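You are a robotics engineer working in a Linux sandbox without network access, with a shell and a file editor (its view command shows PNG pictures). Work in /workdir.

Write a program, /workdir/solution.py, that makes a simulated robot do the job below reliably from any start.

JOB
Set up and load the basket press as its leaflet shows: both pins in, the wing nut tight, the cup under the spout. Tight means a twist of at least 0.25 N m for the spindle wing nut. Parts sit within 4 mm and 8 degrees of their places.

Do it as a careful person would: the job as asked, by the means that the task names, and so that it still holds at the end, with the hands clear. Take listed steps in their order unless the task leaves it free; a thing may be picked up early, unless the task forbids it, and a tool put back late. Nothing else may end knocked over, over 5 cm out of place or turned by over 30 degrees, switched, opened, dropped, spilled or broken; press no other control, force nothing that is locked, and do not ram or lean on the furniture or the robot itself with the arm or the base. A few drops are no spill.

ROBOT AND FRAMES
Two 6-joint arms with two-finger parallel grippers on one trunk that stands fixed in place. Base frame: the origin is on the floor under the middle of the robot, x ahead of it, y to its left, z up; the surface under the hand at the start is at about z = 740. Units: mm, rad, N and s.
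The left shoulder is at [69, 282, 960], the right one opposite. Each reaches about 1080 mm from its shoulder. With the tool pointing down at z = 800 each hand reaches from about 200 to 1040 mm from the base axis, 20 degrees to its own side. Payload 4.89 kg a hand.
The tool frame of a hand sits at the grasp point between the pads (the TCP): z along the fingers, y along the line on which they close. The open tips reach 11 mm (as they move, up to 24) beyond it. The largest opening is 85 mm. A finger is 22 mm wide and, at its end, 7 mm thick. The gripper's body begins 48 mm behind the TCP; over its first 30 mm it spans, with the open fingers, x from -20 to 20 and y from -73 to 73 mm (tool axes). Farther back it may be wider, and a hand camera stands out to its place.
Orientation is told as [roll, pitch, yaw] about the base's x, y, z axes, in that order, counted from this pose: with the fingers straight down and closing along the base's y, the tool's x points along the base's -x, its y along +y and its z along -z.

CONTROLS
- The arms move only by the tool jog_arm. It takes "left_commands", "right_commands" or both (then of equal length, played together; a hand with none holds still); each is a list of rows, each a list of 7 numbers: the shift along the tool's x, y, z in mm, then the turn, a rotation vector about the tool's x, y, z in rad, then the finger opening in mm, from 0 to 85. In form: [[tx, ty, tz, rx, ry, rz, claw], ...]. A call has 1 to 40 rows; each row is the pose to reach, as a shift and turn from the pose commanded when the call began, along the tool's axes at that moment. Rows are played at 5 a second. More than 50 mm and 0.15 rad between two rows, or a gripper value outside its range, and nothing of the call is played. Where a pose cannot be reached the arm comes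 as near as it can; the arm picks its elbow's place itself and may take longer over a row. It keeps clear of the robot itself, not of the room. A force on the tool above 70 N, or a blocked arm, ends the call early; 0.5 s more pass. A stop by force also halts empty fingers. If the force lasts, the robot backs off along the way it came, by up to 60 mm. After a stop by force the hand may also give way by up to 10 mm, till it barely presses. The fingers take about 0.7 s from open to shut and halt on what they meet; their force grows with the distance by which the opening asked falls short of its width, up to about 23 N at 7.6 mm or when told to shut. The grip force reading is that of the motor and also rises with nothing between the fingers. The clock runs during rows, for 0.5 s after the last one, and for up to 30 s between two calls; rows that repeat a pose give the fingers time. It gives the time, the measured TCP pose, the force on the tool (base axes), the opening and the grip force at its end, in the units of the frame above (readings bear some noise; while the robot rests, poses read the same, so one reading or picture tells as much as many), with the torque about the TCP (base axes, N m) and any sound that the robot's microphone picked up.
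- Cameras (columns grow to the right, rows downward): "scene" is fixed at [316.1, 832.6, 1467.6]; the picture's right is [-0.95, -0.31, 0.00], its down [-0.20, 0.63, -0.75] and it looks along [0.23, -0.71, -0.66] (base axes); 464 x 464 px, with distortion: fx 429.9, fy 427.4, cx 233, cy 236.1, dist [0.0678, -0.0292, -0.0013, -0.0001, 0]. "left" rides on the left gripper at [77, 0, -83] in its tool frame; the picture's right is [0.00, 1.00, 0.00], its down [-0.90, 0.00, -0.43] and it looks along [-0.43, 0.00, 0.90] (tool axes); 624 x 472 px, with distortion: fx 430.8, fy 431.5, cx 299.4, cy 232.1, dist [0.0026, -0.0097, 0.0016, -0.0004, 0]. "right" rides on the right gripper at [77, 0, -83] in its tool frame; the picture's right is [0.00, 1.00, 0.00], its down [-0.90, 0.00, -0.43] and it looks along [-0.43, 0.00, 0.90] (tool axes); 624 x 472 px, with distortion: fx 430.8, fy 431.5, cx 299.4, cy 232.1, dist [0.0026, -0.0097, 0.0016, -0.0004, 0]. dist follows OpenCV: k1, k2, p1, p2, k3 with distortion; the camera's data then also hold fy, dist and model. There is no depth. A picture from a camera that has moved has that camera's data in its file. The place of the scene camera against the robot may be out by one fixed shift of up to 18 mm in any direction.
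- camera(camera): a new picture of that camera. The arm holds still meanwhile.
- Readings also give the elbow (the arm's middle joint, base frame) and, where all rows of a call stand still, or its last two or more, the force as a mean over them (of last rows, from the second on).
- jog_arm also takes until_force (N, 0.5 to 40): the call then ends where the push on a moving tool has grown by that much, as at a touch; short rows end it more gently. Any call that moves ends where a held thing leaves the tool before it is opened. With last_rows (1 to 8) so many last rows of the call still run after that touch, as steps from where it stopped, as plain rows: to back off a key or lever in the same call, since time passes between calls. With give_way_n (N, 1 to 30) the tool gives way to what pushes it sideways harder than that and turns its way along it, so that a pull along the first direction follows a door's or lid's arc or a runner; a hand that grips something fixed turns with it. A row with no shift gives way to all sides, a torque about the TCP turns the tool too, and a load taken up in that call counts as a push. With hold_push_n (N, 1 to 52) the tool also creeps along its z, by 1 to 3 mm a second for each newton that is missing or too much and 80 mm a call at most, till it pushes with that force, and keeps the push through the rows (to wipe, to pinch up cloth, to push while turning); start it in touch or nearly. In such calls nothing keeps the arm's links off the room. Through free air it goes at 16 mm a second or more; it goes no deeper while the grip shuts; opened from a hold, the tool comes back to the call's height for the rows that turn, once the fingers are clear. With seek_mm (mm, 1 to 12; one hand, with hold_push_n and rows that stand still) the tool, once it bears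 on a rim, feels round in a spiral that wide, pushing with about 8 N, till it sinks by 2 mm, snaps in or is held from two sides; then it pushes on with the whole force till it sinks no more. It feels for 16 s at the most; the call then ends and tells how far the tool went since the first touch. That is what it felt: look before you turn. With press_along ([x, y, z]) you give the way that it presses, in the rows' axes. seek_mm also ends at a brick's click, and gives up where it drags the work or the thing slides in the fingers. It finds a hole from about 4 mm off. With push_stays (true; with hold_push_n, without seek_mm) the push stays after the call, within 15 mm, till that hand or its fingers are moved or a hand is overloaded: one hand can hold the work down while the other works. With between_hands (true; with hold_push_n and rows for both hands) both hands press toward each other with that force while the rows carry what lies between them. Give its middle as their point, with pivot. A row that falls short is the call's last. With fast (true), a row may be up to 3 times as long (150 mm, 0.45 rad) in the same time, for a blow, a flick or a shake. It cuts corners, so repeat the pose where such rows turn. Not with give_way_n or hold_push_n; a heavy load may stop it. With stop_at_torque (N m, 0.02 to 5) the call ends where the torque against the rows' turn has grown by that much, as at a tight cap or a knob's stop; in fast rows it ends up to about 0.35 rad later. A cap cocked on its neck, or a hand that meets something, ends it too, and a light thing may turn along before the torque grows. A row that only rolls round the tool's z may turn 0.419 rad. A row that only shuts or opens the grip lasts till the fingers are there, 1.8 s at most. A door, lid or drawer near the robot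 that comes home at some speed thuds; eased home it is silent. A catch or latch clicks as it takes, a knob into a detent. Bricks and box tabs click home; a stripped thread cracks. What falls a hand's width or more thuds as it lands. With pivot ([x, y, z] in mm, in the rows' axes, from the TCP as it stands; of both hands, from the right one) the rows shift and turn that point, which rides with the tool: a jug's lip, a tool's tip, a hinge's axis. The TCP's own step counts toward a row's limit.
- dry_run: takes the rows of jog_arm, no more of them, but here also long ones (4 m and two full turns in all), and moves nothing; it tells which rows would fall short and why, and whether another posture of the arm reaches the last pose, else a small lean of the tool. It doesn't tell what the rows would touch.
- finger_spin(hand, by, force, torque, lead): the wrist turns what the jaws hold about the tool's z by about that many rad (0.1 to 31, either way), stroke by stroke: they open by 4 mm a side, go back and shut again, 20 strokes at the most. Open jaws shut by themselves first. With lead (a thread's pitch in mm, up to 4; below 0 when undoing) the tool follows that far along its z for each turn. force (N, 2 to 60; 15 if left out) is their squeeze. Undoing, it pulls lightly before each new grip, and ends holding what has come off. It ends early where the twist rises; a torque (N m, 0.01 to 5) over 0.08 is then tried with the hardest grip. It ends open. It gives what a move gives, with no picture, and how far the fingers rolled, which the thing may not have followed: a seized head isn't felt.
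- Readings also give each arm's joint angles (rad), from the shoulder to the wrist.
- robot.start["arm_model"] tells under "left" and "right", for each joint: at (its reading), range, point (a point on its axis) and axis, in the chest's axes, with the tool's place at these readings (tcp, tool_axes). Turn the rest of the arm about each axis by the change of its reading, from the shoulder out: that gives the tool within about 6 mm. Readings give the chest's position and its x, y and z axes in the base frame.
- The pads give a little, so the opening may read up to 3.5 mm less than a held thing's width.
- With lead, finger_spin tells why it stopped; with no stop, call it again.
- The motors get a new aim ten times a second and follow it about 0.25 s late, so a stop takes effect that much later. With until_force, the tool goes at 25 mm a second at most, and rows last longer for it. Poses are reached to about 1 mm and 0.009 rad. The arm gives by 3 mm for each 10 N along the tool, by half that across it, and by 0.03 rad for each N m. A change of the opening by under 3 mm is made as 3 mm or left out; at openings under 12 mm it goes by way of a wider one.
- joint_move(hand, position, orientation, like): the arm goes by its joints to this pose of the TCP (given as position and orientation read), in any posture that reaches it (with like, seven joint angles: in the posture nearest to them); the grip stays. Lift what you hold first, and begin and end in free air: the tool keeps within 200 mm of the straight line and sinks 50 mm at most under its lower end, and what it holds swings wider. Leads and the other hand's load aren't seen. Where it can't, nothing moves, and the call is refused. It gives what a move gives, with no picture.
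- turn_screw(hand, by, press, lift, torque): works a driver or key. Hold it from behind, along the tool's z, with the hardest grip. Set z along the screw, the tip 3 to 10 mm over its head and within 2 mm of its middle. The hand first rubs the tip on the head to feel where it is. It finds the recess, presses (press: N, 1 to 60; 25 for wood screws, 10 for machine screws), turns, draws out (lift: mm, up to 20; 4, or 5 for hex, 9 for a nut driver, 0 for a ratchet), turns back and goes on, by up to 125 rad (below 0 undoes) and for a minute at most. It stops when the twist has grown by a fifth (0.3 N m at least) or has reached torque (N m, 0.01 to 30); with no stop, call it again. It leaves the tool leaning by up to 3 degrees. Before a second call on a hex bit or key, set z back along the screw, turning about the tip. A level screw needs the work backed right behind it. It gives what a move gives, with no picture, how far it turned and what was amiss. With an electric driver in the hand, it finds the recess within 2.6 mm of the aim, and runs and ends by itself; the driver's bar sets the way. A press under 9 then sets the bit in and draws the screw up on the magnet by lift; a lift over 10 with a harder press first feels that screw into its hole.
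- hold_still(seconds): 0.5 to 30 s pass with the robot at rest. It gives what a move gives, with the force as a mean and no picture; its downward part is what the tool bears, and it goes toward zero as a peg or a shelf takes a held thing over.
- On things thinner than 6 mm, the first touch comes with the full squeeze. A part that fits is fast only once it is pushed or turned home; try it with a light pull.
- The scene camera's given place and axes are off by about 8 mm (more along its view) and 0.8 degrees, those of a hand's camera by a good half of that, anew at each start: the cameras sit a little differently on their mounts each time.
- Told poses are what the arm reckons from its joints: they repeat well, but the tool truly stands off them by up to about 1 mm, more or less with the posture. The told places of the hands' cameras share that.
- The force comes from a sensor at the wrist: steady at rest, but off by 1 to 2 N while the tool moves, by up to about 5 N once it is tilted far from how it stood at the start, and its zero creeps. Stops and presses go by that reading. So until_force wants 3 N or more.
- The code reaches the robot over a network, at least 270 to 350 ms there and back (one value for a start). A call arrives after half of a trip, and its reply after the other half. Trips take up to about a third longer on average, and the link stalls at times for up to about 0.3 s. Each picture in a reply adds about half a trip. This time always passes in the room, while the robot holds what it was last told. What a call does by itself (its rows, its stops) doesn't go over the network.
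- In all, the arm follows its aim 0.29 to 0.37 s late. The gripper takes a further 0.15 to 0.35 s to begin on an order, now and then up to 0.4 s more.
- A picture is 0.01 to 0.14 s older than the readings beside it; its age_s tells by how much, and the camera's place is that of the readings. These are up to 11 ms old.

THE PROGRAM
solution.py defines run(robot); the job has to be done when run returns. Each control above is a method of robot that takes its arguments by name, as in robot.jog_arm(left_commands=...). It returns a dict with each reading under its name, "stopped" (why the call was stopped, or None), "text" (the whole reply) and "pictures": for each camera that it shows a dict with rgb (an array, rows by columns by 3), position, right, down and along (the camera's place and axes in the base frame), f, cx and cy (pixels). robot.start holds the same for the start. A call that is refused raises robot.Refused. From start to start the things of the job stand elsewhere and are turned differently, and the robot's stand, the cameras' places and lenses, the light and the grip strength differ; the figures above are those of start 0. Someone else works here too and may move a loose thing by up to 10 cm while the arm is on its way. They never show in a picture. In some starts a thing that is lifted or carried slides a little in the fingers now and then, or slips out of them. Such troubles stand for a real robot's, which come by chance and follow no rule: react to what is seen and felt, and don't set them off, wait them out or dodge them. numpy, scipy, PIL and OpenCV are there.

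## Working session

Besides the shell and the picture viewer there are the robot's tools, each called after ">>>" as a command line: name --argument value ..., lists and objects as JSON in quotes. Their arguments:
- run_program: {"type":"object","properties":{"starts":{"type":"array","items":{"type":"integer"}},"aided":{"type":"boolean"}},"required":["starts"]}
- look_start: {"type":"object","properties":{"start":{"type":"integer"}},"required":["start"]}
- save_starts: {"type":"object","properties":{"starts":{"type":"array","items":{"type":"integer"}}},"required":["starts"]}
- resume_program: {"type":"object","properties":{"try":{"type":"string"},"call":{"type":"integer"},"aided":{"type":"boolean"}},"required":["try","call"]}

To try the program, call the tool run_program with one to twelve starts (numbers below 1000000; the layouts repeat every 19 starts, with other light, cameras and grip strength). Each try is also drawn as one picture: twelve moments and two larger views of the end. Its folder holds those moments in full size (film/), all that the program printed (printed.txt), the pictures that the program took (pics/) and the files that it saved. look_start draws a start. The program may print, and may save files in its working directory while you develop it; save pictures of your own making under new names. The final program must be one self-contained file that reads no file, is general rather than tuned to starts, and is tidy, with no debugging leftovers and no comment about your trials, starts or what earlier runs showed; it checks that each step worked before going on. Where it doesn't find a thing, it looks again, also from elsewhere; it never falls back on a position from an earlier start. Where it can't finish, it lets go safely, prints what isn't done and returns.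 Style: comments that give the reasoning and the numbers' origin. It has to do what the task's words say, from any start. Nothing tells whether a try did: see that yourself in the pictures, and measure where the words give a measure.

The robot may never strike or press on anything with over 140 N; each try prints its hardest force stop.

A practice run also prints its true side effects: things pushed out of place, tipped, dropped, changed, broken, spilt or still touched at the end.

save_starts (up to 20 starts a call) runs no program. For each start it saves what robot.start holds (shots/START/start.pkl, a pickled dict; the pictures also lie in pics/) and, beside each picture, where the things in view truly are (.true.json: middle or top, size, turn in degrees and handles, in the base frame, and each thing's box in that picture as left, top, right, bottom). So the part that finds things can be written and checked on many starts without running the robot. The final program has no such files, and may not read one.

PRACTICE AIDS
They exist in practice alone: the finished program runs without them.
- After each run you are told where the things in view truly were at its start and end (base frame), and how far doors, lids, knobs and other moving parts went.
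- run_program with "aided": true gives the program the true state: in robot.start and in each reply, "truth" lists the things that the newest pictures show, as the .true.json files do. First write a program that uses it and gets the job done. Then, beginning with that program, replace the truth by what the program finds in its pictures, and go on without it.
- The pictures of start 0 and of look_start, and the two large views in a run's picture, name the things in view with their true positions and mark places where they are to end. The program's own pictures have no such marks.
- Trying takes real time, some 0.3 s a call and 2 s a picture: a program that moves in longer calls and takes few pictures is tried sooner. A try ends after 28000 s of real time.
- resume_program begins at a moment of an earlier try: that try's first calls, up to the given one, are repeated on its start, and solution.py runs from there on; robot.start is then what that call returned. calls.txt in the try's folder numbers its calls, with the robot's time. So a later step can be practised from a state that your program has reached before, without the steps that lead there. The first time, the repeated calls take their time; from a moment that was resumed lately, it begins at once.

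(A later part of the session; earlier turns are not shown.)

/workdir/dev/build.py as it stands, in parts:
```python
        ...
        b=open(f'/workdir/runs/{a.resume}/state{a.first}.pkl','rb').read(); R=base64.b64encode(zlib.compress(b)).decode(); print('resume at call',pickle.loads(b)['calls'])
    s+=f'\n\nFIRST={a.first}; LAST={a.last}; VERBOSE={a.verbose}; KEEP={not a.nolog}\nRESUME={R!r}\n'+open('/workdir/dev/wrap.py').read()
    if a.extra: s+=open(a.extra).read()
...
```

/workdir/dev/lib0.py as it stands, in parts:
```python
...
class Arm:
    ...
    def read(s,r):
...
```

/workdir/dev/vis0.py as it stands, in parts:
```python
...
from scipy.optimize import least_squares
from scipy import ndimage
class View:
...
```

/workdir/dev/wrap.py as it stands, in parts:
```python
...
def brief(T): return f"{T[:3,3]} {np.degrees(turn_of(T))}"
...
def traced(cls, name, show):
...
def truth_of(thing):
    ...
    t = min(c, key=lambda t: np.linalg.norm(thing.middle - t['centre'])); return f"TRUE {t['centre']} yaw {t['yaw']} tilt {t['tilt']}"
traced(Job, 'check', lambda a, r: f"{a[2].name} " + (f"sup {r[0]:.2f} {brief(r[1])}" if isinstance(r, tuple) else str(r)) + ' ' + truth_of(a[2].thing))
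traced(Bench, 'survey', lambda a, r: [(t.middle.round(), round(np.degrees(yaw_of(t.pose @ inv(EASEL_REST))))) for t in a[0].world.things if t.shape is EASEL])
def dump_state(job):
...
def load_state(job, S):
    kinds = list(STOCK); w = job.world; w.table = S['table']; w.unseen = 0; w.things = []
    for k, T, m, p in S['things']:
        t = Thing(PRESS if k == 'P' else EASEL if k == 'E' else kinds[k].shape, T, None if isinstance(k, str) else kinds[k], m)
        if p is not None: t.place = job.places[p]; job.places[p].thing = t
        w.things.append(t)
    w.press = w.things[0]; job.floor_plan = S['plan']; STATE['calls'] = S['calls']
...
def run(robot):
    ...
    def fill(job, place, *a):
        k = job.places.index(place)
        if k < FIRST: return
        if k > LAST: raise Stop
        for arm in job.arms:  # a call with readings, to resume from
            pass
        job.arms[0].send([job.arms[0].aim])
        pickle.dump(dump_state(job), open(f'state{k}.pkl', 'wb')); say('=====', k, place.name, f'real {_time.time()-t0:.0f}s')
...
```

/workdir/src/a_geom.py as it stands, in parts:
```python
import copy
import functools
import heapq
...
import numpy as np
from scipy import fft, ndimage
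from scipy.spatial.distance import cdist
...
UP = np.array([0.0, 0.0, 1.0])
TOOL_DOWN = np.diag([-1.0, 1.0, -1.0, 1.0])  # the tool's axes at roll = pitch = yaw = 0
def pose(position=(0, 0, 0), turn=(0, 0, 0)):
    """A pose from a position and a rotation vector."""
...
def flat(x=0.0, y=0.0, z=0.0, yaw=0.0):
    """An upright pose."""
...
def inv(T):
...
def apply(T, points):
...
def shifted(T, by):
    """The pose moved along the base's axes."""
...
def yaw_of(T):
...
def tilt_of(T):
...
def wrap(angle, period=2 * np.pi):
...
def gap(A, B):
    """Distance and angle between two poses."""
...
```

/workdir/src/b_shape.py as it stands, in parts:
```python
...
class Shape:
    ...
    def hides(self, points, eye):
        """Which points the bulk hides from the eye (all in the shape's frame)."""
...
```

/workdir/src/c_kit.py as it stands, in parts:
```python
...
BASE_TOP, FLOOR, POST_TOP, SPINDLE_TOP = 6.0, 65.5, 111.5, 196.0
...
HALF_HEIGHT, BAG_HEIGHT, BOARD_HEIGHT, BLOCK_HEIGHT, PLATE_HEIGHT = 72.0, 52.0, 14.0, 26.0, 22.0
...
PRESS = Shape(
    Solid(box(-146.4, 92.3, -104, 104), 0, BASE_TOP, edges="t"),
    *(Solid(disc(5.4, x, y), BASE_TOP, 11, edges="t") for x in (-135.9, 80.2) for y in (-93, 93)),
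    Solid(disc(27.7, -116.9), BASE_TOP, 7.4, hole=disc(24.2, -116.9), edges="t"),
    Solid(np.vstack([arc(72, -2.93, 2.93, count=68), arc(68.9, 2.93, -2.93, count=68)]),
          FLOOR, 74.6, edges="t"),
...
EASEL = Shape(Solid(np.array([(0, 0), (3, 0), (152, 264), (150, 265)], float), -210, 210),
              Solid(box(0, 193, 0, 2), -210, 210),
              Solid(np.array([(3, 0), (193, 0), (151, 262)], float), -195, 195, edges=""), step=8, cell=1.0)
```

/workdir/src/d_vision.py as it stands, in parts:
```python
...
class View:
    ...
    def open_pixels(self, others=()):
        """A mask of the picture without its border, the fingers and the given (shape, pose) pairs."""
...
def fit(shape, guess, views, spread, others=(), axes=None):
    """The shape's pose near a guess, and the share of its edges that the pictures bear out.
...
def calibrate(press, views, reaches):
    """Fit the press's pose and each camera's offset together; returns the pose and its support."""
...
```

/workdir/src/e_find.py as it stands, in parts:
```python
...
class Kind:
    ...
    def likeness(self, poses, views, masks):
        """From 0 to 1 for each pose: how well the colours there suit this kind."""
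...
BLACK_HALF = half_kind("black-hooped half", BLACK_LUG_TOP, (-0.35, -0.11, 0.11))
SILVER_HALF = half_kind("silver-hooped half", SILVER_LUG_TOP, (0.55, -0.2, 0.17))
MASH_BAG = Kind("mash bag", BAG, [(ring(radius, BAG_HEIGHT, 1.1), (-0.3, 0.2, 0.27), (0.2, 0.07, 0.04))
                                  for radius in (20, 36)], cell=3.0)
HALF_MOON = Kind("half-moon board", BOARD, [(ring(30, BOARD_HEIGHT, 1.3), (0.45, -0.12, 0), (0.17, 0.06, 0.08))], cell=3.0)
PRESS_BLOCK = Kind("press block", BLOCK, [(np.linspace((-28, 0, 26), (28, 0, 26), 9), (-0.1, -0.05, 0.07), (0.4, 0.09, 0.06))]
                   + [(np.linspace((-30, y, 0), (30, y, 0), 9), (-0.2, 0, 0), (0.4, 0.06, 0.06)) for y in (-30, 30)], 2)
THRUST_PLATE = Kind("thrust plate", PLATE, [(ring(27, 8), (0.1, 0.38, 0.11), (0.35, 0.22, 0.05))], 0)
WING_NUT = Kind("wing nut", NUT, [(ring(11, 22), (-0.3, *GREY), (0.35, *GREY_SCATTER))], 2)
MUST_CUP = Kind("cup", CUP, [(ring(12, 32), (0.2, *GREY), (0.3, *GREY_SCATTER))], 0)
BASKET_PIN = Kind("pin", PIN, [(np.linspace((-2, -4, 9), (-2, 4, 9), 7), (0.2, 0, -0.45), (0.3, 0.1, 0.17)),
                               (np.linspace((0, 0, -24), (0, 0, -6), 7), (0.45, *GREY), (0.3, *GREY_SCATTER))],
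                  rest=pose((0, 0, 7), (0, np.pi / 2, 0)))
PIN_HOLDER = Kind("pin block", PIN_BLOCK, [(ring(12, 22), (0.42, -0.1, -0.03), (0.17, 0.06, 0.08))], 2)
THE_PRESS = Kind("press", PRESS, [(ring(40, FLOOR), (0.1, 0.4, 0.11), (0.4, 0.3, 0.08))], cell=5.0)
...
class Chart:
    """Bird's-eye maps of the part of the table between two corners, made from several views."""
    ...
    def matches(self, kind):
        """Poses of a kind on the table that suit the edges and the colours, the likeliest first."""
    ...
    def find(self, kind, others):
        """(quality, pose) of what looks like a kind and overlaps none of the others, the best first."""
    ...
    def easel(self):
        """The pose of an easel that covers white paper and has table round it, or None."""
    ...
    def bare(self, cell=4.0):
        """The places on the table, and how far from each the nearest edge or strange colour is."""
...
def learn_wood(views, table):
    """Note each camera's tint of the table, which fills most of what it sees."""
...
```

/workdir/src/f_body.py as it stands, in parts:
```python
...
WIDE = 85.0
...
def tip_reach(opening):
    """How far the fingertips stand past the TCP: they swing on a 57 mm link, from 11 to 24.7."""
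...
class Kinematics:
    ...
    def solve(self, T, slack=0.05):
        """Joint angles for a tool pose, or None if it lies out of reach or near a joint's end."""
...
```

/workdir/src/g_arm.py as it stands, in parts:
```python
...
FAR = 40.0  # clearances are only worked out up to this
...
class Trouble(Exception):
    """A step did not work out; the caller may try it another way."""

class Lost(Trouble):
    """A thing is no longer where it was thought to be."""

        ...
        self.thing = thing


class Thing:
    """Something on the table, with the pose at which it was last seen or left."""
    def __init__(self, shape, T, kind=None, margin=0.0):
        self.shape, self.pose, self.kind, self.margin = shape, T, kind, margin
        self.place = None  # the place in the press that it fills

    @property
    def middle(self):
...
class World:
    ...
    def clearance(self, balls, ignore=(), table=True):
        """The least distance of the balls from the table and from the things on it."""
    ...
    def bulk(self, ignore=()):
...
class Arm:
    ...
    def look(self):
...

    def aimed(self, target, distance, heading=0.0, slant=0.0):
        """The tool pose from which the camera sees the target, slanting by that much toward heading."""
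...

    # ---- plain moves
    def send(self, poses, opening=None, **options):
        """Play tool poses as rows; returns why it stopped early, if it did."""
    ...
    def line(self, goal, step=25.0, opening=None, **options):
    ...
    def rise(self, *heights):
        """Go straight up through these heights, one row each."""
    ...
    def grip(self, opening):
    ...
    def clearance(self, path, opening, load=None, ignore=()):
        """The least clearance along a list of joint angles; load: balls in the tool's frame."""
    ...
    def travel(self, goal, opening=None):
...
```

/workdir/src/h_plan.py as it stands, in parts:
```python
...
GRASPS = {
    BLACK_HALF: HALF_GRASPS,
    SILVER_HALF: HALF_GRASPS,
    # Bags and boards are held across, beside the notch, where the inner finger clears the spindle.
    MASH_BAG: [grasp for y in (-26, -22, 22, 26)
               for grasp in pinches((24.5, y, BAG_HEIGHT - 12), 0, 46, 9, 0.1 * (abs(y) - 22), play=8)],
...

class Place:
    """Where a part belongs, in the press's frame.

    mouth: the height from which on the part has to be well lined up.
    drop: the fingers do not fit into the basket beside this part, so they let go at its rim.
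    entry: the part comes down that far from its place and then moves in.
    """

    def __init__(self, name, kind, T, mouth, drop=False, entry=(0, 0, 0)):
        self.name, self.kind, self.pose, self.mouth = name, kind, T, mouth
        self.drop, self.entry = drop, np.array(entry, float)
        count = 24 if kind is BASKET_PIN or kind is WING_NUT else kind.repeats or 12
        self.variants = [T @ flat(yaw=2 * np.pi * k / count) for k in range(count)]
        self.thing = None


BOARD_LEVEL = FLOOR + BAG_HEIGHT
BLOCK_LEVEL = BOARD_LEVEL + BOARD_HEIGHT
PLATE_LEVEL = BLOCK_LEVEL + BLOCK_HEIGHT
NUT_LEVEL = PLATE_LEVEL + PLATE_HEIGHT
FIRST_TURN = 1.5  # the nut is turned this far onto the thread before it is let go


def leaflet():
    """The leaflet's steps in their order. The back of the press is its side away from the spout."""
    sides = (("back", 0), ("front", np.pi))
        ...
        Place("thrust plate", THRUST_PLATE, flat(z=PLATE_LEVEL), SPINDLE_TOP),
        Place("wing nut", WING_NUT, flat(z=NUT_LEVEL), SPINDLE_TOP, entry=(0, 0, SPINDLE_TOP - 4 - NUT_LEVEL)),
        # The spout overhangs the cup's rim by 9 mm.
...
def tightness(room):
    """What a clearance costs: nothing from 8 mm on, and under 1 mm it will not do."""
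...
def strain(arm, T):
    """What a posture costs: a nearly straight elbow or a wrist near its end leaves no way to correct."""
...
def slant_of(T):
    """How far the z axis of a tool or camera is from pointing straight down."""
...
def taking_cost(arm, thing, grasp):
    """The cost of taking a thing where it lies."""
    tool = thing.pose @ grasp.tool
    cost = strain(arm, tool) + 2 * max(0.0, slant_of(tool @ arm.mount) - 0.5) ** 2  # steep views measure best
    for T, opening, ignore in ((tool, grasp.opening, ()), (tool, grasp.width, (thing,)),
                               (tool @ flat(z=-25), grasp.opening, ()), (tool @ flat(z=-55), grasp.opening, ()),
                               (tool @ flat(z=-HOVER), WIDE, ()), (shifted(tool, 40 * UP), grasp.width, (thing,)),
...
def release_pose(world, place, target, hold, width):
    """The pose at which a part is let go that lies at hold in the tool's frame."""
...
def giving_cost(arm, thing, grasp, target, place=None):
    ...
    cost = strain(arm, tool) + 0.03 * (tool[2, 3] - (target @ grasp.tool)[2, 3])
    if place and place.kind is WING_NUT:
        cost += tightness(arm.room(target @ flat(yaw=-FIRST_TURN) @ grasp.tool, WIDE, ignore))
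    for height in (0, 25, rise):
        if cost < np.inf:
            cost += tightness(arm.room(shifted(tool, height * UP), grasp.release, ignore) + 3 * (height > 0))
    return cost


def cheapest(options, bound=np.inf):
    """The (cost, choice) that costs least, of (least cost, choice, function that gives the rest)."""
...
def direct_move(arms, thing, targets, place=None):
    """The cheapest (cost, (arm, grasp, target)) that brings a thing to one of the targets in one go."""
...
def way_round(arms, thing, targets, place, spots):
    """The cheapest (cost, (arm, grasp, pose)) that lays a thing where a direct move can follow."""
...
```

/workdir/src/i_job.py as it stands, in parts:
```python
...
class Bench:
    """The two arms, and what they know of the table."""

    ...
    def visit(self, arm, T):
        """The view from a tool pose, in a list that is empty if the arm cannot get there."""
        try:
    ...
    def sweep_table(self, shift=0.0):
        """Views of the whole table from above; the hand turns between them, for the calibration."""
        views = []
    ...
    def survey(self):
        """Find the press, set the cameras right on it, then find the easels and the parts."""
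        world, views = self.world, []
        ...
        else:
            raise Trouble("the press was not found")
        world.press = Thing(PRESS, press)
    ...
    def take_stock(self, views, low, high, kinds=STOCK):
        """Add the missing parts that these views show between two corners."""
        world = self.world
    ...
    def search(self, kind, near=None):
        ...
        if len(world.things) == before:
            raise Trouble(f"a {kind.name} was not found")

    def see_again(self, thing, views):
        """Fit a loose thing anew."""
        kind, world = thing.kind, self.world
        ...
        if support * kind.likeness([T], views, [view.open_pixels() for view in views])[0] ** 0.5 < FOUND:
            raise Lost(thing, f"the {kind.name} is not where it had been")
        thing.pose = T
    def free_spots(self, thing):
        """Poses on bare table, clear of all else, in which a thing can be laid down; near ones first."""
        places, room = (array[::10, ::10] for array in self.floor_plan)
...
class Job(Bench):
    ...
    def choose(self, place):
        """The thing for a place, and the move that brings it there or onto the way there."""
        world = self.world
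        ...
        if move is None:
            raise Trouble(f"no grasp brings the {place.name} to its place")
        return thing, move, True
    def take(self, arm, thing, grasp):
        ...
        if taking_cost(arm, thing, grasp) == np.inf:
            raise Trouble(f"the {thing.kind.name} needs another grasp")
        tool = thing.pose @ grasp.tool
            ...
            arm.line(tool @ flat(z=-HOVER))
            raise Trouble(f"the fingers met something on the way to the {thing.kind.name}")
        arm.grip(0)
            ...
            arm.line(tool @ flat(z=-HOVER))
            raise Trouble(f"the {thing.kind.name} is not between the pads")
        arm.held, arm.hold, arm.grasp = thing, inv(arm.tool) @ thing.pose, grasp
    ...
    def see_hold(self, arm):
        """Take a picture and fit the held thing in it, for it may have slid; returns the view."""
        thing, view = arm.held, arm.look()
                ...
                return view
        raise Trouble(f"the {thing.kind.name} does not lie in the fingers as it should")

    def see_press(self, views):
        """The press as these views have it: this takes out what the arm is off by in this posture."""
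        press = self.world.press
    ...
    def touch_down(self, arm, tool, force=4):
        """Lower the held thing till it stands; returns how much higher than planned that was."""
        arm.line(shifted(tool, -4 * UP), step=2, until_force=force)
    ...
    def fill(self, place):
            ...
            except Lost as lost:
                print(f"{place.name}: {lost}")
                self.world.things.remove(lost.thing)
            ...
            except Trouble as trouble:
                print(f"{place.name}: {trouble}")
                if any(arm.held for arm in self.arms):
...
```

```bash
cd /workdir && python - <<'EOF'
import re
p='src/h_plan.py'; s=open(p).read()
a=s.index('class Place:'); b=s.index('BOARD_LEVEL =')
s=s[:a]+'''class Place:
    """Where a part belongs, in the press's frame.

    mouth: the height from which on the part has to be well lined up.
    drop: the fingers do not fit into the basket beside this part, so they let go at its rim.
    entry: the part comes down that far to the side of its place and then moves in.
    thread: the part is let go that far above its place, and then screwed down.
    """

    def __init__(self, name, kind, T, mouth, drop=False, entry=(0, 0, 0), thread=0.0):
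        self.name, self.kind, self.pose, self.mouth = name, kind, T, mouth
        self.drop, self.entry, self.thread = drop, np.array(entry, float), thread
        self.free_turn = kind is BASKET_PIN or kind is WING_NUT or not kind.repeats
        count = 24 if self.free_turn else kind.repeats
        self.variants = [T @ flat(z=thread, yaw=2 * np.pi * k / count) for k in range(count)]
        self.thing, self.done = None, False

    def error(self, T):
        """How far the middle of a part at T is from its place (mm), and how far it is turned (rad)."""
        D, middle = inv(self.pose) @ T, self.kind.shape.middle
        turn = 0.0 if self.free_turn else wrap(yaw_of(D), 2 * np.pi / self.kind.repeats)
        return np.linalg.norm(apply(D, middle) - middle), np.hypot(turn, tilt_of(D))


'''+s[b:]
s=s.replace('''SPINDLE_TOP, entry=(0, 0, SPINDLE_TOP - 4 - NUT_LEVEL)),''','''SPINDLE_TOP, thread=SPINDLE_TOP - 4 - NUT_LEVEL),''')
s=s.replace('''    cost = strain(arm, tool) + 2 * max(0.0, slant_of(tool @ arm.mount) - 0.5) ** 2  # steep views measure best
''','''    cost = strain(arm, tool) + 2 * max(0.0, slant_of(tool @ arm.mount) - 0.5) ** 2  # steep views measure best
    cost += 2 * thing.failed.count(grasp)
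''')
s=s.replace('''    if place and place.kind is WING_NUT:
        cost += tightness(arm.room(target @ flat(yaw=-FIRST_TURN) @ grasp.tool, WIDE, ignore))
    for height in (0, 25, rise):
        if cost < np.inf:
            cost += tightness(arm.room(shifted(tool, height * UP), grasp.release, ignore) + 3 * (height > 0))
    return cost
''','''    steps = [shifted(tool, height * UP) for height in (0, 25, rise)]
    if place and place.entry.any():
        steps += [shifted(T, world.press.pose[:3, :3] @ place.entry) for T in steps]
    if place and place.thread:
        steps += [target @ flat(z=z, yaw=-turn) @ grasp.tool
                  for z, turn in ((0, FIRST_TURN / 2), (0, FIRST_TURN), (60, FIRST_TURN))]
    for T in steps:
        if cost < np.inf:
            cost += tightness(arm.room(T, grasp.release, ignore) + 3 * (T[2, 3] > tool[2, 3] + 1))
    return cost
''')
open(p,'w').write(s)
p='src/g_arm.py'; s=open(p).read()
s=s.replace('''        self.place = None  # the place in the press that it fills
''','''        self.place = None  # the place in the press that it fills
        self.failed = []  # the grasps that did not work on it
''')
open(p,'w').write(s)
EOF
cat > src/i_bench.py <<'EOF'
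# --------------------------------------------------------------------------------------
# Knowing the table: a survey with both hand cameras, and a fresh look before each grasp.
# --------------------------------------------------------------------------------------
TABLE = 740.0
AREA = np.array([(250, -700), (1200, 700)])  # all that the arms can reach of the table
STOCK = {SILVER_HALF: 1, BLACK_HALF: 1, MASH_BAG: 2, HALF_MOON: 2, THRUST_PLATE: 1, WING_NUT: 1,
         MUST_CUP: 1, BASKET_PIN: 2, PIN_HOLDER: 1, PRESS_BLOCK: 2}
FOUND = 0.3  # the least quality of a find; true ones have 0.35 to 0.8


class Bench:
    """The two arms, and what they know of the table."""

    def __init__(self, robot):
        self.world = World(TABLE)
        self.arms = [Arm(robot, side, self.world) for side in ("left", "right")]
        self.arms[0].other, self.arms[1].other = self.arms[::-1]
        self.floor_plan = None

    def park(self, arm):
        aside = flat(340, arm.outward * 600, self.world.table + 400) @ TOOL_DOWN
        if gap(arm.tool, aside)[0] > 20:
            arm.travel(aside, WIDE)

    def visit(self, arm, T):
        """The view from a tool pose, in a list that is empty if the arm cannot get there."""
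        try:
            self.park(arm.other)
            arm.travel(T, WIDE)
        except Trouble:
            return []
        return [arm.look()]

    def sweep_table(self, shift=0.0):
        """Views of the whole table from above; the hand turns between them, for the calibration."""
        views = []
        for arm in self.arms:
            for x, y, heading, slant in ((400, 450, 0.2, 0), (420, 130, -0.9, 0), (670, 110, 0.6, 0.1), (950, 120, -0.5, 0.5),
                                         (900, 450, 0.1, 0.4), (640, 520, 1.2, 0.2)):
                target = (x + shift, arm.outward * (y - shift), self.world.table)
                views += self.visit(arm, arm.aimed(target, 490, arm.outward * heading + shift / 100, slant))
        return views

    def look_round(self, arm, target, distance, count, slants=(-0.5, -0.15, 0.2, 0.55), start=None):
        """Views of a point from as different sides as the arm can reach, beginning near the pose start."""
        def apart(A, B):
            return np.dot(gap(A @ arm.mount, B @ arm.mount), (1, 60))

        start = arm.tool if start is None else start
        easels = [(thing.shape, thing.pose) for thing in self.world.things if thing.shape is EASEL]
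        options = [arm.aimed(target, distance, heading, slant)
                   for heading in np.arange(12) * np.pi / 6 for slant in slants]
        options = [T for T in options if arm.room(T, WIDE) > 20 and not any(
            shape.hides(apply(inv(U), [target]), (inv(U) @ T @ arm.mount)[:3, 3])[0] for shape, U in easels)]
        views, visited = [], []
        while options and len(views) < count:
            ranks = [-min(apart(T, U) for U in visited) if visited else apart(T, start) for T in options]
            visited.append(options.pop(int(np.argmin(ranks))))
            views += self.visit(arm, visited[-1])
        return views

    def look_at(self, target, distance, count):
        """Views of a point by the nearer arm, and by the other one as far as they are too few."""
        views = []
        for arm in sorted(self.arms, key=lambda arm: np.linalg.norm(target - arm.kinematics.base)):
            views += self.look_round(arm, target, distance, count - len(views))
        return views

    def survey(self):
        """Find the press, set the cameras right on it, then find the easels and the parts."""
        world, views = self.world, []
        for shift in (0, 90, -70):
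            views += self.sweep_table(shift)
            learn_wood(views, world.table)
            guesses = Chart(views, *AREA, world.table).matches(THE_PRESS)[:1]
            if guesses:
                press = fit(PRESS, guesses[0], views, (5, 5, 0.01, 1e-5, 1e-5, 0.04))[0]
                press, support = calibrate(press, views, (10, 8, 6, 5, 4, 3, 3))
                if support > 0.5:
                    break
        else:
            raise Trouble("the press was not found")
        world.press = Thing(PRESS, press)
        world.things = [world.press]
        while len(world.things) < 5:
            T = Chart(views, *(AREA + ((0, -300), (100, 300))), world.table, world.bulk([world.press])).easel()
            if T is None:
                break
            world.things.append(Thing(EASEL, T, margin=3.0))
        world.unseen = HALF_HEIGHT + 10  # no loose part is taller
        # Only close views tell a camera's shift from its turn.
        for arm in self.arms[::-1]:
            views += self.look_round(arm, apply(press, (-30, 0, 70)), 235, 5)
        world.press.pose = calibrate(press, views, (12, 10, 8, 6, 5, 4, 3, 3, 2, 2))[0]
        world.table = world.press.pose[2, 3]
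        self.floor_plan = self.take_stock(views, *AREA).bare()
        world.unseen = 0.0

    def take_stock(self, views, low, high):
        """Add the missing parts that these views show between two corners."""
        world = self.world
        chart = Chart(views, low, high, world.table, [(thing.shape, thing.pose) for thing in world.things if thing.shape is EASEL])
        for kind, count in STOCK.items():
            missing = count - sum(thing.kind is kind for thing in world.things)
            if missing:
                world.things += [Thing(kind.shape, T, kind) for quality, T in chart.find(kind, world.bulk())[:missing]
                                 if quality > FOUND]
        return chart

    def review(self, point):
        """Look round a point, where something may have been moved or have fallen."""
        world = self.world
        spot = np.array([*point[:2], world.table])
        world.unseen = HALF_HEIGHT + 10
        views = self.look_at(spot, 400, 3)
        world.unseen = 0.0
        for thing in [thing for thing in world.things if thing.kind and not thing.place]:
            if np.linalg.norm(thing.middle - spot) < 160 and views:
                try:
                    self.see_again(thing, views)
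                except Lost:
                    world.things.remove(thing)
        self.take_stock(views, spot - 240, spot + 240)

    def search(self, kind):
        """Look over the whole table for a loose part of a kind."""
        world = self.world
        for shift in (60, -50):
            world.unseen = HALF_HEIGHT + 10
            self.take_stock(self.sweep_table(shift), *AREA)
            world.unseen = 0.0
            if any(thing.kind is kind and not thing.place for thing in world.things):
                return
        raise Stuck(f"a {kind.name} was not found")

    def see_again(self, thing, views):
        """Fit a loose thing anew."""
        kind, world = thing.kind, self.world
        axes = thing.pose @ inv(kind.rest)
        axes[:3, 3] = thing.middle
        # Only two views tell whether it lies flat or with one end on something.
        spread = (3, 3, 2, 1e-5, 0.08, 0.1) if kind is BASKET_PIN and len(views) > 1 else (3, 3, 0.3, 1e-5, 1e-5, 0.08)
        T, support = fit(thing.shape, thing.pose, views, spread, world.bulk([thing]), axes)
        if support * kind.likeness([T], views, [view.open_pixels() for view in views])[0] ** 0.5 < FOUND:
            raise Lost(thing, f"the {kind.name} is not where it had been")
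        thing.pose = T

    def see_press(self, views):
        """The press as these views have it: this takes out what the arm is off by in this posture."""
        press = self.world.press
        T, support = fit(PRESS, press.pose, views, (0.8, 0.8, 0.4, 1e-5, 1e-5, 0.002), self.world.bulk([press]))
        return T if support > 0.4 else press.pose

    def free_spots(self, thing):
        """Poses on bare table, clear of all else, in which a thing can be laid down; near ones first."""
        places, room = (array[::10, ::10] for array in self.floor_plan)
        places = places[room > thing.shape.radius + 10]
        middle = np.array([520, 0, self.world.table])  # both arms reach well here
        order = np.argsort(np.linalg.norm(places - middle, axis=1) + 0.3 * np.linalg.norm(places - thing.middle, axis=1))
        clear = [place for place in places[order] if FAR <= self.world.clearance(
            np.array([(*place + 20 * UP, thing.shape.radius)]), [thing], table=False)]
        rest = thing.kind.rest
        centred = shifted(rest, -apply(rest, thing.shape.middle) * (1, 1, 0))
        return [flat(*place, yaw) @ centred for place in clear[:12] for yaw in np.arange(8) * np.pi / 4]


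EOF
cat > src/j_job.py <<'EOF'
# --------------------------------------------------------------------------------------
# The job: take each part, bring it to its place, and see that it sits there.
# --------------------------------------------------------------------------------------
SEEN = 0.35  # the least support of a fit to a part in the hand or in the press
PITCH = 2.0  # of the spindle's thread
TWIST = 0.7  # N m: the 0.25 that is asked for, and more than the torque reading's error on top


class Job(Bench):
    def __init__(self, robot):
        super().__init__(robot)
        self.places = leaflet()

    # ---- taking and laying down
    def choose(self, place):
        """The thing for a place, and the move that brings it there or onto the way there."""
        world = self.world
        loose = [thing for thing in world.things if thing.kind is place.kind and thing.place in (None, place)]
        if not loose:
            self.search(place.kind)
            return self.choose(place)
        loose = [thing for thing in loose if thing.place] or loose
        targets = [world.press.pose @ variant for variant in place.variants]
        (cost, move), thing = min(((direct_move(self.arms, thing, targets, place), thing) for thing in loose),
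                                  key=lambda pair: pair[0][0])
        if cost < 5:
            return thing, move, True
        (detour, step), other = min(((way_round(self.arms, thing, targets, place, self.free_spots(thing)), thing)
                                     for thing in loose), key=lambda pair: pair[0][0])
        if detour + 0.5 < cost:
            return other, step, False
        if move is None:
            raise Stuck(f"no grasp brings the {place.name} to its place")
        return thing, move, True

    def grasp(self, arm, thing, grasp):
        """Look at a thing once more and close the fingers on it."""
        thing.failed.append(grasp)
        hover = thing.pose @ grasp.tool @ flat(z=-HOVER)
        views = []
        if thing.kind is BASKET_PIN or slant_of(hover @ arm.mount) > 0.7:
            views = self.look_round(arm, thing.middle, 190, 1, (-0.15, 0.2), hover)
        self.park(arm.other)
        arm.travel(hover, WIDE)
        views.append(arm.look())
        if thing.place:
            self.measure(thing.place, views)
        else:
            self.see_again(thing, views)
        if taking_cost(arm, thing, grasp) == np.inf:
            raise Trouble(f"the {thing.kind.name} needs another grasp")
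        tool = thing.pose @ grasp.tool
        arm.line(tool @ flat(z=-50), step=12, opening=grasp.opening)
        if arm.line(tool, step=5, until_force=6) and gap(arm.tool, tool)[0] > 2.5:
            arm.line(tool @ flat(z=-HOVER))
            raise Surprise(thing.middle, f"the fingers met something on the way to the {thing.kind.name}")
        arm.grip(0)
        if not grasp.width - 5 < arm.opening < grasp.width + 4:
            arm.grip(grasp.opening)
            arm.line(tool @ flat(z=-HOVER))
            raise Surprise(thing.middle, f"the {thing.kind.name} is not between the pads")
        arm.held, arm.hold, arm.grasp = thing, inv(arm.tool) @ thing.pose, grasp
        thing.failed.pop()

    def take(self, arm, thing, grasp):
        self.grasp(arm, thing, grasp)
        height = 90
        if thing.place:
            height = max(height, self.world.table + SPINDLE_TOP + 18 - thing.pose[2, 3])
            arm.line(shifted(arm.aim, self.world.press.pose[:3, :3] @ thing.place.entry + UP), step=3)
            thing.place.thing = thing.place = None
        arm.rise(3, 8, 16, *np.linspace(28, height, int(height / 17)))
        self.see_hold(arm)

    def see_hold(self, arm):
        """Take a picture and fit the held thing in it, for it may have slid; returns the view."""
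        thing, view = arm.held, arm.look()
        pads = arm.tool @ flat(z=tip_reach(arm.opening) - 8)
        still, slid = (fit(thing.shape, thing.pose, [view], spread, axes=pads)
                       for spread in ((1.2, 0.7, 1.2, 0.01, 0.03, 0.02), (5, 0.7, 6, 0.02, 0.25, 0.05)))
        T, support = slid if slid[1] > still[1] + 0.05 else still
        if support < SEEN:
            raise Trouble(f"the {thing.kind.name} does not lie in the fingers as it should")
        arm.hold, thing.pose = inv(arm.tool) @ T, T
        return view

    def best_target(self, arm, targets, place=None):
        """The target to which the held thing is best brought, as it lies in the fingers now."""
        grasp = copy.copy(arm.grasp)
        grasp.tool = inv(arm.hold)
        target = cheapest((0.002 * rank, T, functools.partial(giving_cost, arm, arm.held, grasp, T, place))
                          for rank, T in enumerate(targets))[1]
        if target is None:
            raise Trouble(f"the {arm.held.kind.name} cannot be set down as it is held")
        return target

    def touch_down(self, arm, tool, force=4):
        """Lower the held thing till it stands; returns how much higher than planned that was."""
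        arm.line(shifted(tool, -4 * UP), step=2, until_force=force)
        return arm.tool[2, 3] - tool[2, 3]

    def let_go(self, arm, height=60):
        arm.held = None
        arm.grip(arm.grasp.release)
        arm.rise(4, 10, *np.linspace(20, height, int(height / 25) + 1))

    def lay_down(self, arm, target):
        """Set the held thing down on the table."""
        thing = arm.held
        arm.travel(shifted(target, 80 * UP) @ inv(arm.hold))
        with contextlib.suppress(Trouble):  # if it cannot be seen, the touch tells the height
            self.see_hold(arm)
        if not arm.line(shifted(target, 12 * UP) @ inv(arm.hold), step=5, until_force=6):
            self.touch_down(arm, target @ inv(arm.hold))
        self.let_go(arm)
        thing.pose = flat(*thing.pose[:2, 3], 0) @ flat(*-target[:2, 3], 0) @ target

    def put_aside(self, arm):
        self.lay_down(arm, self.best_target(arm, self.free_spots(arm.held)))

    # ---- setting in
    def set_in(self, arm, place, target):
        """Bring the held thing to its place and let go of it there; returns the tool's pose there."""
        world, thing = self.world, arm.held
        targets = sorted((world.press.pose @ variant for variant in place.variants), key=lambda T: gap(T, target)[1])
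        variant = inv(world.press.pose) @ self.best_target(arm, targets, place)

        def tool_at(press, height, entry=1):
            T = release_pose(world, place, press @ shifted(variant, entry * place.entry), arm.hold, arm.grasp.width)
            return shifted(T, height * UP) @ inv(arm.hold)

        def line_up(height):
            press = self.see_press([self.see_hold(arm)])
            self.best_target(arm, [world.press.pose @ variant], place)
            arm.line(tool_at(press, height), step=10)
            return press

        bottom = apply(tool_at(world.press.pose, 0) @ arm.hold, thing.shape.points)[:, 2].min() - world.table
        above, near = SPINDLE_TOP + 18 - bottom, max(0.0, place.mouth + 6 - bottom)
        arm.travel(tool_at(world.press.pose, above))
        for _ in range(3):
            try:
                if not arm.line(tool_at(line_up(above), near), step=5, until_force=6):
                    press = line_up(near)
                    if self.seat(arm, place, tool_at(press, 0), tool_at(press, 0, 0)):
                        break
            except Trouble:
                if arm.held:
                    arm.line(shifted(arm.aim, (tool_at(world.press.pose, above) - arm.aim)[2, 3] * UP), step=15)
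                raise
            arm.line(shifted(arm.aim, (tool_at(world.press.pose, 0) - arm.aim)[:3, 3] * (1, 1, 0) + 2 * UP), step=3)
            arm.line(tool_at(world.press.pose, above), step=15)
        else:
            raise Surprise(world.press.middle, f"the {place.name} does not go into its place")
        if place.thread:
            self.start_thread(arm)
        tool, thing.place, place.thing = arm.aim, place, thing
        self.let_go(arm, max(60, SPINDLE_TOP + 40 + world.table - arm.tool[2, 3]))
        if not place.thread:
            thing.pose = world.press.pose @ variant
        return tool

    def seat(self, arm, place, beside, tool):
        """The last few mm; tells whether the held thing got to its place."""
        if place.drop:
            return not arm.line(tool, step=3, until_force=5)
        if place.entry.any():
            if arm.line(shifted(beside, 4 * UP), step=2, until_force=5):
                return False
            arm.line(shifted(tool, 4 * UP), step=2, until_force=5)
            tool = shifted(tool, (arm.aim - tool)[:3, 3] * (1, 1, 0))
        in_hole = place.kind in (BASKET_PIN, THRUST_PLATE, WING_NUT)
        if self.touch_down(arm, tool, 7 if in_hole else 4) > 3 and in_hole:
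            arm.send([arm.aim] * 3, hold_push_n=10, seek_mm=3, press_along=arm.downward())
        return arm.tool[2, 3] - tool[2, 3] < 3

    def measure(self, place, views):
        """Fit the part in a place against the press; returns its pose in the press's frame."""
        world, thing = self.world, place.thing
        press = self.see_press(views)
        close, wide = (fit(thing.shape, thing.pose, views, spread, world.bulk([thing]))
                       for spread in ((1.5, 1.5, 0.8, 0.01, 0.01, 0.04), (4, 4, 4, 0.08, 0.08, 0.15)))
        T, support = wide if wide[1] > close[1] + 0.05 else close
        if support < SEEN:
            raise Lost(thing, f"the {place.name} is not seen in its place")
        thing.pose = world.press.pose @ inv(press) @ T
        return inv(press) @ T

    def sits(self, place, views):
        """Whether a part sits well in its place; a doubt is settled by views from other sides."""
        # The job allows 4 mm and 0.14 rad. The halves have to be closer, for the pins to go in.
        limits = (1.6, 0.02) if place.kind in (BLACK_HALF, SILVER_HALF) else (3.0, 0.1)
        with contextlib.suppress(Lost):
            if np.less(place.error(self.measure(place, views)), limits).all():
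                return True
        views = views + self.look_at(place.thing.middle, 230, 2)
        return np.less(place.error(self.measure(place, views)), limits).all()

    # ---- the wing nut
    def start_thread(self, arm):
        """Turn the held nut onto the first thread under a light push, so that it stays."""
        axis = flat(*arm.held.pose[:3, 3])
        turns = [axis @ flat(yaw=-turn) @ inv(axis) @ arm.aim for turn in np.linspace(0, FIRST_TURN, 12)[1:]]
        arm.send(turns, hold_push_n=4, press_along=arm.downward())

    def tighten(self, place):
        """Run the nut down in half turns, holding its hub from straight above, and pull it tight."""
        world, nut, grasp = self.world, place.thing, GRASPS[WING_NUT][0]
        clear = 68.0  # this opening passes round the wings

        def tool_at(level, roll):
            """The tool on the spindle's axis with the wrist's last joint at that roll."""
            T = press @ flat(z=level) @ grasp.tool
            joints = next(filter(lambda joints: joints is not None,
                                 (arm.kinematics.solve(T @ flat(yaw=turn)) for turn in (0, np.pi))), None)
            if joints is None:
                raise Trouble("the wing nut is out of reach")
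            joints[5] = -arm.outward * roll
            return arm.kinematics.tool(joints)

        def stroke(start, end, step, **options):
            """Roll the wrist, following the thread if the nut is held."""
            rolls = np.linspace(start, end, int(abs(end - start) / step) + 2)[1:]
            sinks = (rolls - start) * PITCH / (2 * np.pi) * bool(options)
            arm.send([tool_at(max(level - sink, NUT_LEVEL), roll) for sink, roll in zip(sinks, rolls)], **options)
            return -arm.outward * arm.joints[5]

        def room():
            with contextlib.suppress(Trouble):
                return min(arm.room(tool_at(NUT_LEVEL + z, roll), clear, [nut])
                           for z in (0, HOVER) for roll in np.arange(-1.6, 2.8, 0.4))
            return -np.inf

        press = world.press.pose
        for arm in sorted(self.arms, key=lambda arm: np.linalg.norm(arm.tool[:3, 3] - nut.middle)):
            if room() > 1:
                break
        else:
            raise Stuck("there is no room to turn the wing nut")
        for _ in range(4):
            views = self.visit(arm, tool_at(NUT_LEVEL + HOVER, 0))
            seen = self.measure(place, views)
            press, level = self.see_press(views), seen[2, 3]
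            if np.hypot(*seen[:2, 3]) > 3 or tilt_of(seen) > 0.1:
                raise Trouble("the wing nut is not square on the spindle")
            roll = wrap(yaw_of(inv(tool_at(level, 0)) @ press @ seen @ grasp.tool), np.pi)
            arm.line(tool_at(level + 40, roll), opening=clear)
            if arm.line(tool_at(level, roll), step=5, until_force=6):
                arm.rise(15, 30, 45)
                continue
            for _ in range(int(2 * (level - NUT_LEVEL) / PITCH) + 5):
                arm.grip(0)
                start, roll = roll, stroke(roll, np.pi / 2, 0.4, stop_at_torque=0.12)
                level = max(level - (roll - start) * PITCH / (2 * np.pi), NUT_LEVEL)
                if arm.stopped:
                    break
                arm.grip(clear)
                roll = stroke(roll, -np.pi / 2, 0.4)
            # The hub slips in the pads till the wings bear on the fingers, some 0.45 rad on.
            twist = 0.0
            if arm.stopped:
                arm.grip(clear)
                rest = arm.torque[2]
                arm.grip(0)
                stroke(roll, roll + 1.15, 0.04, stop_at_torque=TWIST)
                arm.send([arm.aim] * 3)
                twist = arm.torque[2] - rest
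            arm.grip(WIDE)
            arm.rise(5, 15, 30, 45, 60)
            nut.pose = world.press.pose @ flat(z=level, yaw=yaw_of(inv(press) @ arm.tool @ inv(grasp.tool)) + 0.4 * (twist > 0.3))
            if twist > 0.7 * TWIST:
                return self.visit(arm, tool_at(NUT_LEVEL + HOVER, 0))
        raise Stuck("the wing nut does not come tight")

    # ---- the whole
    def fill(self, place):
        """Do one step of the leaflet, and try it anew as long as something goes amiss."""
        world = self.world
        for _ in range(10):
            try:
                for arm in self.arms:
                    if arm.held:
                        self.put_aside(arm)
                if not (place.thread and place.thing):
                    thing, (arm, grasp, target), direct = self.choose(place)
                    self.take(arm, thing, grasp)
                    if not direct:
                        self.lay_down(arm, self.best_target(arm, [target] + self.free_spots(thing)))
                        continue
                    tool = self.set_in(arm, place, target)
                views = self.tighten(place) if place.thread else self.visit(arm, tool @ flat(z=-HOVER - 20))
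                place.done = self.sits(place, views)
                if place.done or place.drop or place.thread:
                    return
            except Lost as lost:
                print(f"{place.name}: {lost}")
                world.things.remove(lost.thing)
                place.thing = None
                self.review(lost.thing.middle)
            except Surprise as surprise:
                print(f"{place.name}: {surprise}")
                for arm in self.arms:
                    if arm.held:
                        self.put_aside(arm)
                self.review(surprise.point)
            except Trouble as trouble:
                print(f"{place.name}: {trouble}")
        raise Stuck(f"the {place.name} did not get into its place")

    def withdraw(self):
        """Set down what is still held, and take both hands away."""
        for arm in self.arms:
            with contextlib.suppress(Trouble):
                if arm.held:
                    self.put_aside(arm)
            with contextlib.suppress(Trouble):
                if not arm.held:
                    self.park(arm)


def run(robot):
    job = Job(robot)
    try:
        job.survey()
        for place in job.places:
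            job.fill(place)
    except (Stuck, Trouble, robot.Refused) as reason:
        print(f"Stopped: {reason}")
    job.withdraw()
    undone = [place.name for place in job.places if not place.done]
    print("Not done: " + ", ".join(undone) if undone else "The press is set up and loaded.")
EOF
rm src/i_job.py
python - <<'EOF'
p='/workdir/src/g_arm.py'; s=open(p).read()
s=s.replace('''class Lost(Trouble):''','''class Stuck(Exception):
    """The job cannot go on."""


class Surprise(Trouble):
    """The hand felt something else than it should have, near a point."""

    def __init__(self, point, message):
        super().__init__(message)
        self.point = point


class Lost(Trouble):''')
s=s.replace('''    # ---- plain moves
''','''    def downward(self):
        """The way down, along the tool's axes."""
        return [float(-part) for part in self.aim[2, :3]]

    # ---- plain moves
''')
open(p,'w').write(s)
p='/workdir/src/a_geom.py'; s=open(p).read()
s=s.replace('import copy\n','import contextlib\nimport copy\n').replace('from scipy import fft, ndimage','from scipy import ndimage')
open(p,'w').write(s)
EOF
grep -n "fft" src/*.py; python - <<'EOF'
import pickle
s=pickle.load(open('/workdir/shots/3/start.pkl','rb')); print(s['arm_model']['right']['range'], s['arm_model']['left']['range'])
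EOF
tail -40 runs/012_start3/printed.txt | cut -c1-200
```

```text
[[-2.96706, 2.96706], [-1.65806, 1.95477], [0.0, 0.0], [0.03491, 2.86234], [-1.15192, 4.76475], [-2.96706, 2.96706], [-3.05433, 3.05433]] [[-2.96706, 2.96706], [-1.65806, 1.95477], [0.0, 0.0], [0.03491, 2.86234], [-1.15192, 4.76475], [-2.96706, 2.96706], [-3.05433, 3.05433]]
stopped in row 11 (right hand): the torque grew by the amount asked; the commanded pose is now the measured one
[350 914s]     jog_arm right 2 {} [634.4 110.4 950.3] F [-1.7  2.1  0.6] T [0.03 0.02 0.14] op 27.8 36.9 
      NUT [([635.0, 110.0, 932.0], -35.0, 0)] j6 1.337
[351 915s]     jog_arm right 2 {} [634.7 110.2 950.4] F [-0.2  0.1 -0.3] T [-0.01  0.01  0.07] op 27.4 37.0 
      NUT [([635.0, 110.0, 932.0], -35.0, 0)] j6 1.419
[352 916s]     jog_arm right 2 {} [634.8 110.2 950.4] F [-0.1  0.7  0.1] T [-0.11  0.   -0.06] op 26.3 36.5 
      NUT [([635.0, 110.0, 932.0], -35.0, 0)] j6 1.504
[353 918s]     jog_arm right 2 {} [634.8 110.3 950.4] F [0.5 0.2 0.1] T [-0.04 -0.04  0.24] op 25.9 36.7 
      NUT [([635.0, 110.0, 932.0], -36.0, 0)] j6 1.573
[354 919s]     jog_arm right 2 {} [634.8 110.4 950.4] F [ 1.   0.4 -0.2] T [ 0.06 -0.12  0.28] op 25.9 36.9 
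      NUT [([635.0, 110.0, 932.0], -40.0, 0)] j6 1.653
[355 921s]     jog_arm right 2 {} [634.8 110.5 950.4] F [-0.4  0.1  0.8] T [-0.16  0.06  0.39] op 25.9 37.1 
      NUT [([635.0, 110.0, 932.0], -44.0, 0)] j6 1.735
[356 922s]     jog_arm right 2 {} [634.8 110.6 950.3] F [0.4 0.6 0. ] T [ 0.08 -0.26  0.48] op 25.9 36.6 
      NUT [([635.0, 110.0, 932.0], -48.0, 0)] j6 1.805
[357 923s]     jog_arm right 2 {} [634.9 110.5 950.3] F [1.  2.8 0.1] T [-0.05  0.11  0.67] op 25.9 36.8 
      NUT [([635.0, 110.0, 932.0], -52.0, 0)] j6 1.885
[358 925s]     jog_arm right 2 {} [634.8 110.4 950.3] F [ 1.   2.  -0.5] T [ 0.09 -0.07  0.65] op 26.3 36.4 
      NUT [([635.0, 110.0, 932.0], -55.0, 0)] j6 1.965
[359 926s]     jog_arm right 2 {} [634.9 110.4 950.3] F [ 0.8  0.1 -0.5] T [0.01 0.1  0.57] op 26.6 36.7 
      NUT [([635.0, 110.0, 932.0], -55.0, 0)] j6 2.046
[360 928s]     jog_arm right 2 {} [634.9 110.3 950.2] F [ 0.1 -0.4  0.5] T [-0.04  0.03  0.59] op 27.4 37.0 
      NUT [([635.0, 110.0, 932.0], -55.0, 0)] j6 2.124
[361 929s]     jog_arm right 2 {} [634.9 110.  950.2] F [ 0.5 -0.5 -0.4] T [0.15 0.33 0.96] op 27.8 37.0 
      NUT [([635.0, 110.0, 932.0], -58.0, 0)] j6 2.194
[362 930s]     jog_arm right 2 {} [634.9 109.9 950.2] F [ 0.4 -1.4  0.5] T [0.37 0.47 1.02] op 28.1 37.0 
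      NUT [([635.0, 110.0, 932.0], -61.0, 0)] j6 2.271
[363 932s]     jog_arm right 2 {} [634.9 109.9 950.2] F [-0.9  0.9  0.1] T [-0.24 -0.18  1.46] op 28.1 37.0 
      NUT [([635.0, 110.0, 932.0], -65.0, 0)] j6 2.342
[364 933s]     jog_arm right 2 {} [634.8 109.9 950.1] F [ 1.1 -0.9 -0.2] T [0.51 0.45 1.43] op 28.5 36.5 
      NUT [([635.0, 110.0, 932.0], -69.0, 0)] j6 2.416
[365 935s]     jog_arm right 2 {} [634.9 109.9 950.1] F [-0.8  1.4 -0.3] T [-0.12 -0.23  1.97] op 28.5 37.2 
      NUT [([635.0, 110.0, 932.0], -73.0, 0)] j6 2.489
[366 936s]     jog_arm right 2 {} [634.9 110.  950.1] F [-0.1  0.  -0.4] T [0.39 0.14 2.2 ] op 28.9 36.8 
      NUT [([635.0, 110.0, 932.0], -77.0, 0)] j6 2.566
[367 938s]     jog_arm right 2 {} [634.8 110.1 950. ] F [ 0.2 -0.2  0. ] T [-0.45 -0.27  2.33] op 29.6 36.9 
      NUT [([635.0, 110.0, 932.0], -80.0, 0)] j6 2.632
[368 939s]     jog_arm right 2 {} [634.8 110.2 950. ] F [ 0.6 -0.3 -0.4] T [0.35 0.09 2.61] op 30.0 36.5 
      NUT [([635.0, 110.0, 932.0], -83.0, 0)] j6 2.704
[369 941s]     jog_arm right 2 {} [634.9 110.2 949.9] F [0.4 0.6 0.3] T [-0.09  0.05 -0.01] op 68.5 0.1 
```

```bash
cd /workdir && df -h . | tail -1; du -sh runs; du -sh runs/010_start3/*  | sort -h | tail -4; ls runs/010_start3/pics | head -8; ls runs/010_start3/pics | wc -l; head -12 runs/010_start3/calls.txt | cut -c1-150; cat runs/010_start3/pics/003*.json | head -c 600
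```

```text
/dev/vda        252G  2.4G   79G   3% /
746M	runs
1.3M	runs/010_start3/state9.pkl
2.4M	runs/010_start3/film
38M	runs/010_start3/pics
76M	runs/010_start3/log.pkl
000_left.json
000_left.png
000_right.json
000_right.png
000_scene.json
000_scene.png
004_left.json
004_left.png
176
1 4.3 s jog_arm
2 6.7 s jog_arm
3 7.1 s camera
4 10.7 s jog_arm
5 11.0 s camera
6 14.9 s jog_arm
7 15.3 s camera
8 19.0 s jog_arm
9 19.3 s camera
10 22.1 s jog_arm
11 22.5 s camera
12 25.9 s jog_armcat: 'runs/010_start3/pics/003*.json': No such file or directory
```

```bash
cd /workdir && python - <<'EOF'
p='/workdir/src/j_job.py'; s=open(p).read()
a=s.index('    def fill(self, place):'); b=s.index('    def withdraw')
s=s[:a]+'''    def attempt(self, place):
        """One try at a step of the leaflet; tells whether the step is over."""
        if not (place.thread and place.thing):
            thing, (arm, grasp, target), direct = self.choose(place)
            self.take(arm, thing, grasp)
            if not direct:
                self.lay_down(arm, self.best_target(arm, [target] + self.free_spots(thing)))
                return False
            tool = self.set_in(arm, place, target)
        views = self.tighten(place) if place.thread else self.visit(arm, tool @ flat(z=-HOVER - 20))
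        place.done = self.sits(place, views)
        return place.done or place.drop or place.thread > 0

    def fill(self, place):
        """Do a step of the leaflet, and try it anew as long as something goes amiss."""
        doubts = []  # points round which the table may have changed
        for _ in range(10):
            try:
                for arm in self.arms:
                    if arm.held:
                        self.put_aside(arm)
                while doubts:
                    self.review(doubts.pop())
                if self.attempt(place):
                    return
            except Trouble as trouble:
                print(f"{place.name}: {trouble}")
                if isinstance(trouble, Surprise):
                    doubts.append(trouble.point)
                if isinstance(trouble, Lost):
                    self.world.things.remove(trouble.thing)
                    place.thing = None
        raise Stuck(f"the {place.name} did not get into its place")

'''+s[b:]
s=s.replace("        thing.pose = flat(*thing.pose[:2, 3], 0) @ flat(*-target[:2, 3], 0) @ target\n","        thing.pose = target\n")
open(p,'w').write(s)
p='/workdir/src/g_arm.py'; s=open(p).read()
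s=s.replace('''class Lost(Trouble):
    """A thing is no longer where it was thought to be."""

    def __init__(self, thing, message):
        super().__init__(message)
''','''class Lost(Surprise):
    """A thing is no longer where it was thought to be."""

    def __init__(self, thing, message):
        super().__init__(thing.middle, message)
''')
open(p,'w').write(s)
p='/workdir/dev/wrap.py'; s=open(p).read()
a=s.index("traced(Job, 'check'"); b=s.index("traced(Bench, 'survey'")
s=s[:a]+'''traced(Job, 'measure', lambda a, r: f"{a[1].name} {brief(inv(a[1].pose) @ r)} err {a[1].error(r)[0]:.1f}mm {np.degrees(a[1].error(r)[1]):.1f}deg " + truth_of(a[1].thing))
traced(Job, 'sits', lambda a, r: f"{a[1].name} {r}")
traced(Job, 'seat', lambda a, r: f"{a[2].name} {r}")
traced(Job, 'see_again', lambda a, r: f"{a[1].middle} " + truth_of(a[1]))
traced(Job, 'see_hold', lambda a, r: f"{a[1].held.middle} slide {brief(a[1].hold @ a[1].grasp.tool)} " + truth_of(a[1].held))
traced(Job, 'review', lambda a, r: f"{a[1]}")
traced(Job, 'search', lambda a, r: f"{a[1].name}")
traced(Job, 'put_aside', lambda a, r: "")
'''+s[b:]
s=s.replace("""        for arm in job.arms:  # a call with readings, to resume from
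            pass
""","")
s=s.replace("t.place = job.places[p]; job.places[p].thing = t","t.place = job.places[p]; job.places[p].thing = t; t.place.done = True")
open(p,'w').write(s)
EOF
cat > dev/x_nut2.py <<'EOF'

_att = Job.attempt
def att(job, place):
    if place.thread and not place.thing and not STATE.get('once'):
        STATE['once'] = 1
        arm = job.arms[1]; nut = [t for t in job.world.things if t.kind is WING_NUT][0]
        P = job.world.press.pose
        g = min(GRASPS[WING_NUT], key=lambda g: tilt_of(arm.tool @ inv(g.tool)) + g.cost * 0.05)
        arm.asked_opening = 0; nut.pose = arm.tool @ inv(g.tool); nut.pose[:2, 3] = P[:2, 3]
        arm.held, arm.hold, arm.grasp = nut, inv(arm.tool) @ nut.pose, g
        job.see_hold(arm); job.start_thread(arm); nut.place, place.thing = place, nut
        job.let_go(arm)
    return _att(job, place)
Job.attempt = att
_f0 = Arm.send
def send0(self, poses, opening=None, **k):
    if self.side == 'right' and not STATE.get('once'): self.asked_opening = 0
    return _f0(self, poses, opening, **k)
Arm.send = send0
EOF
python dev/build.py --resume 010_start3 --first 11 --verbose --extra dev/x_nut2.py
```

```text
resume at call 296
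```

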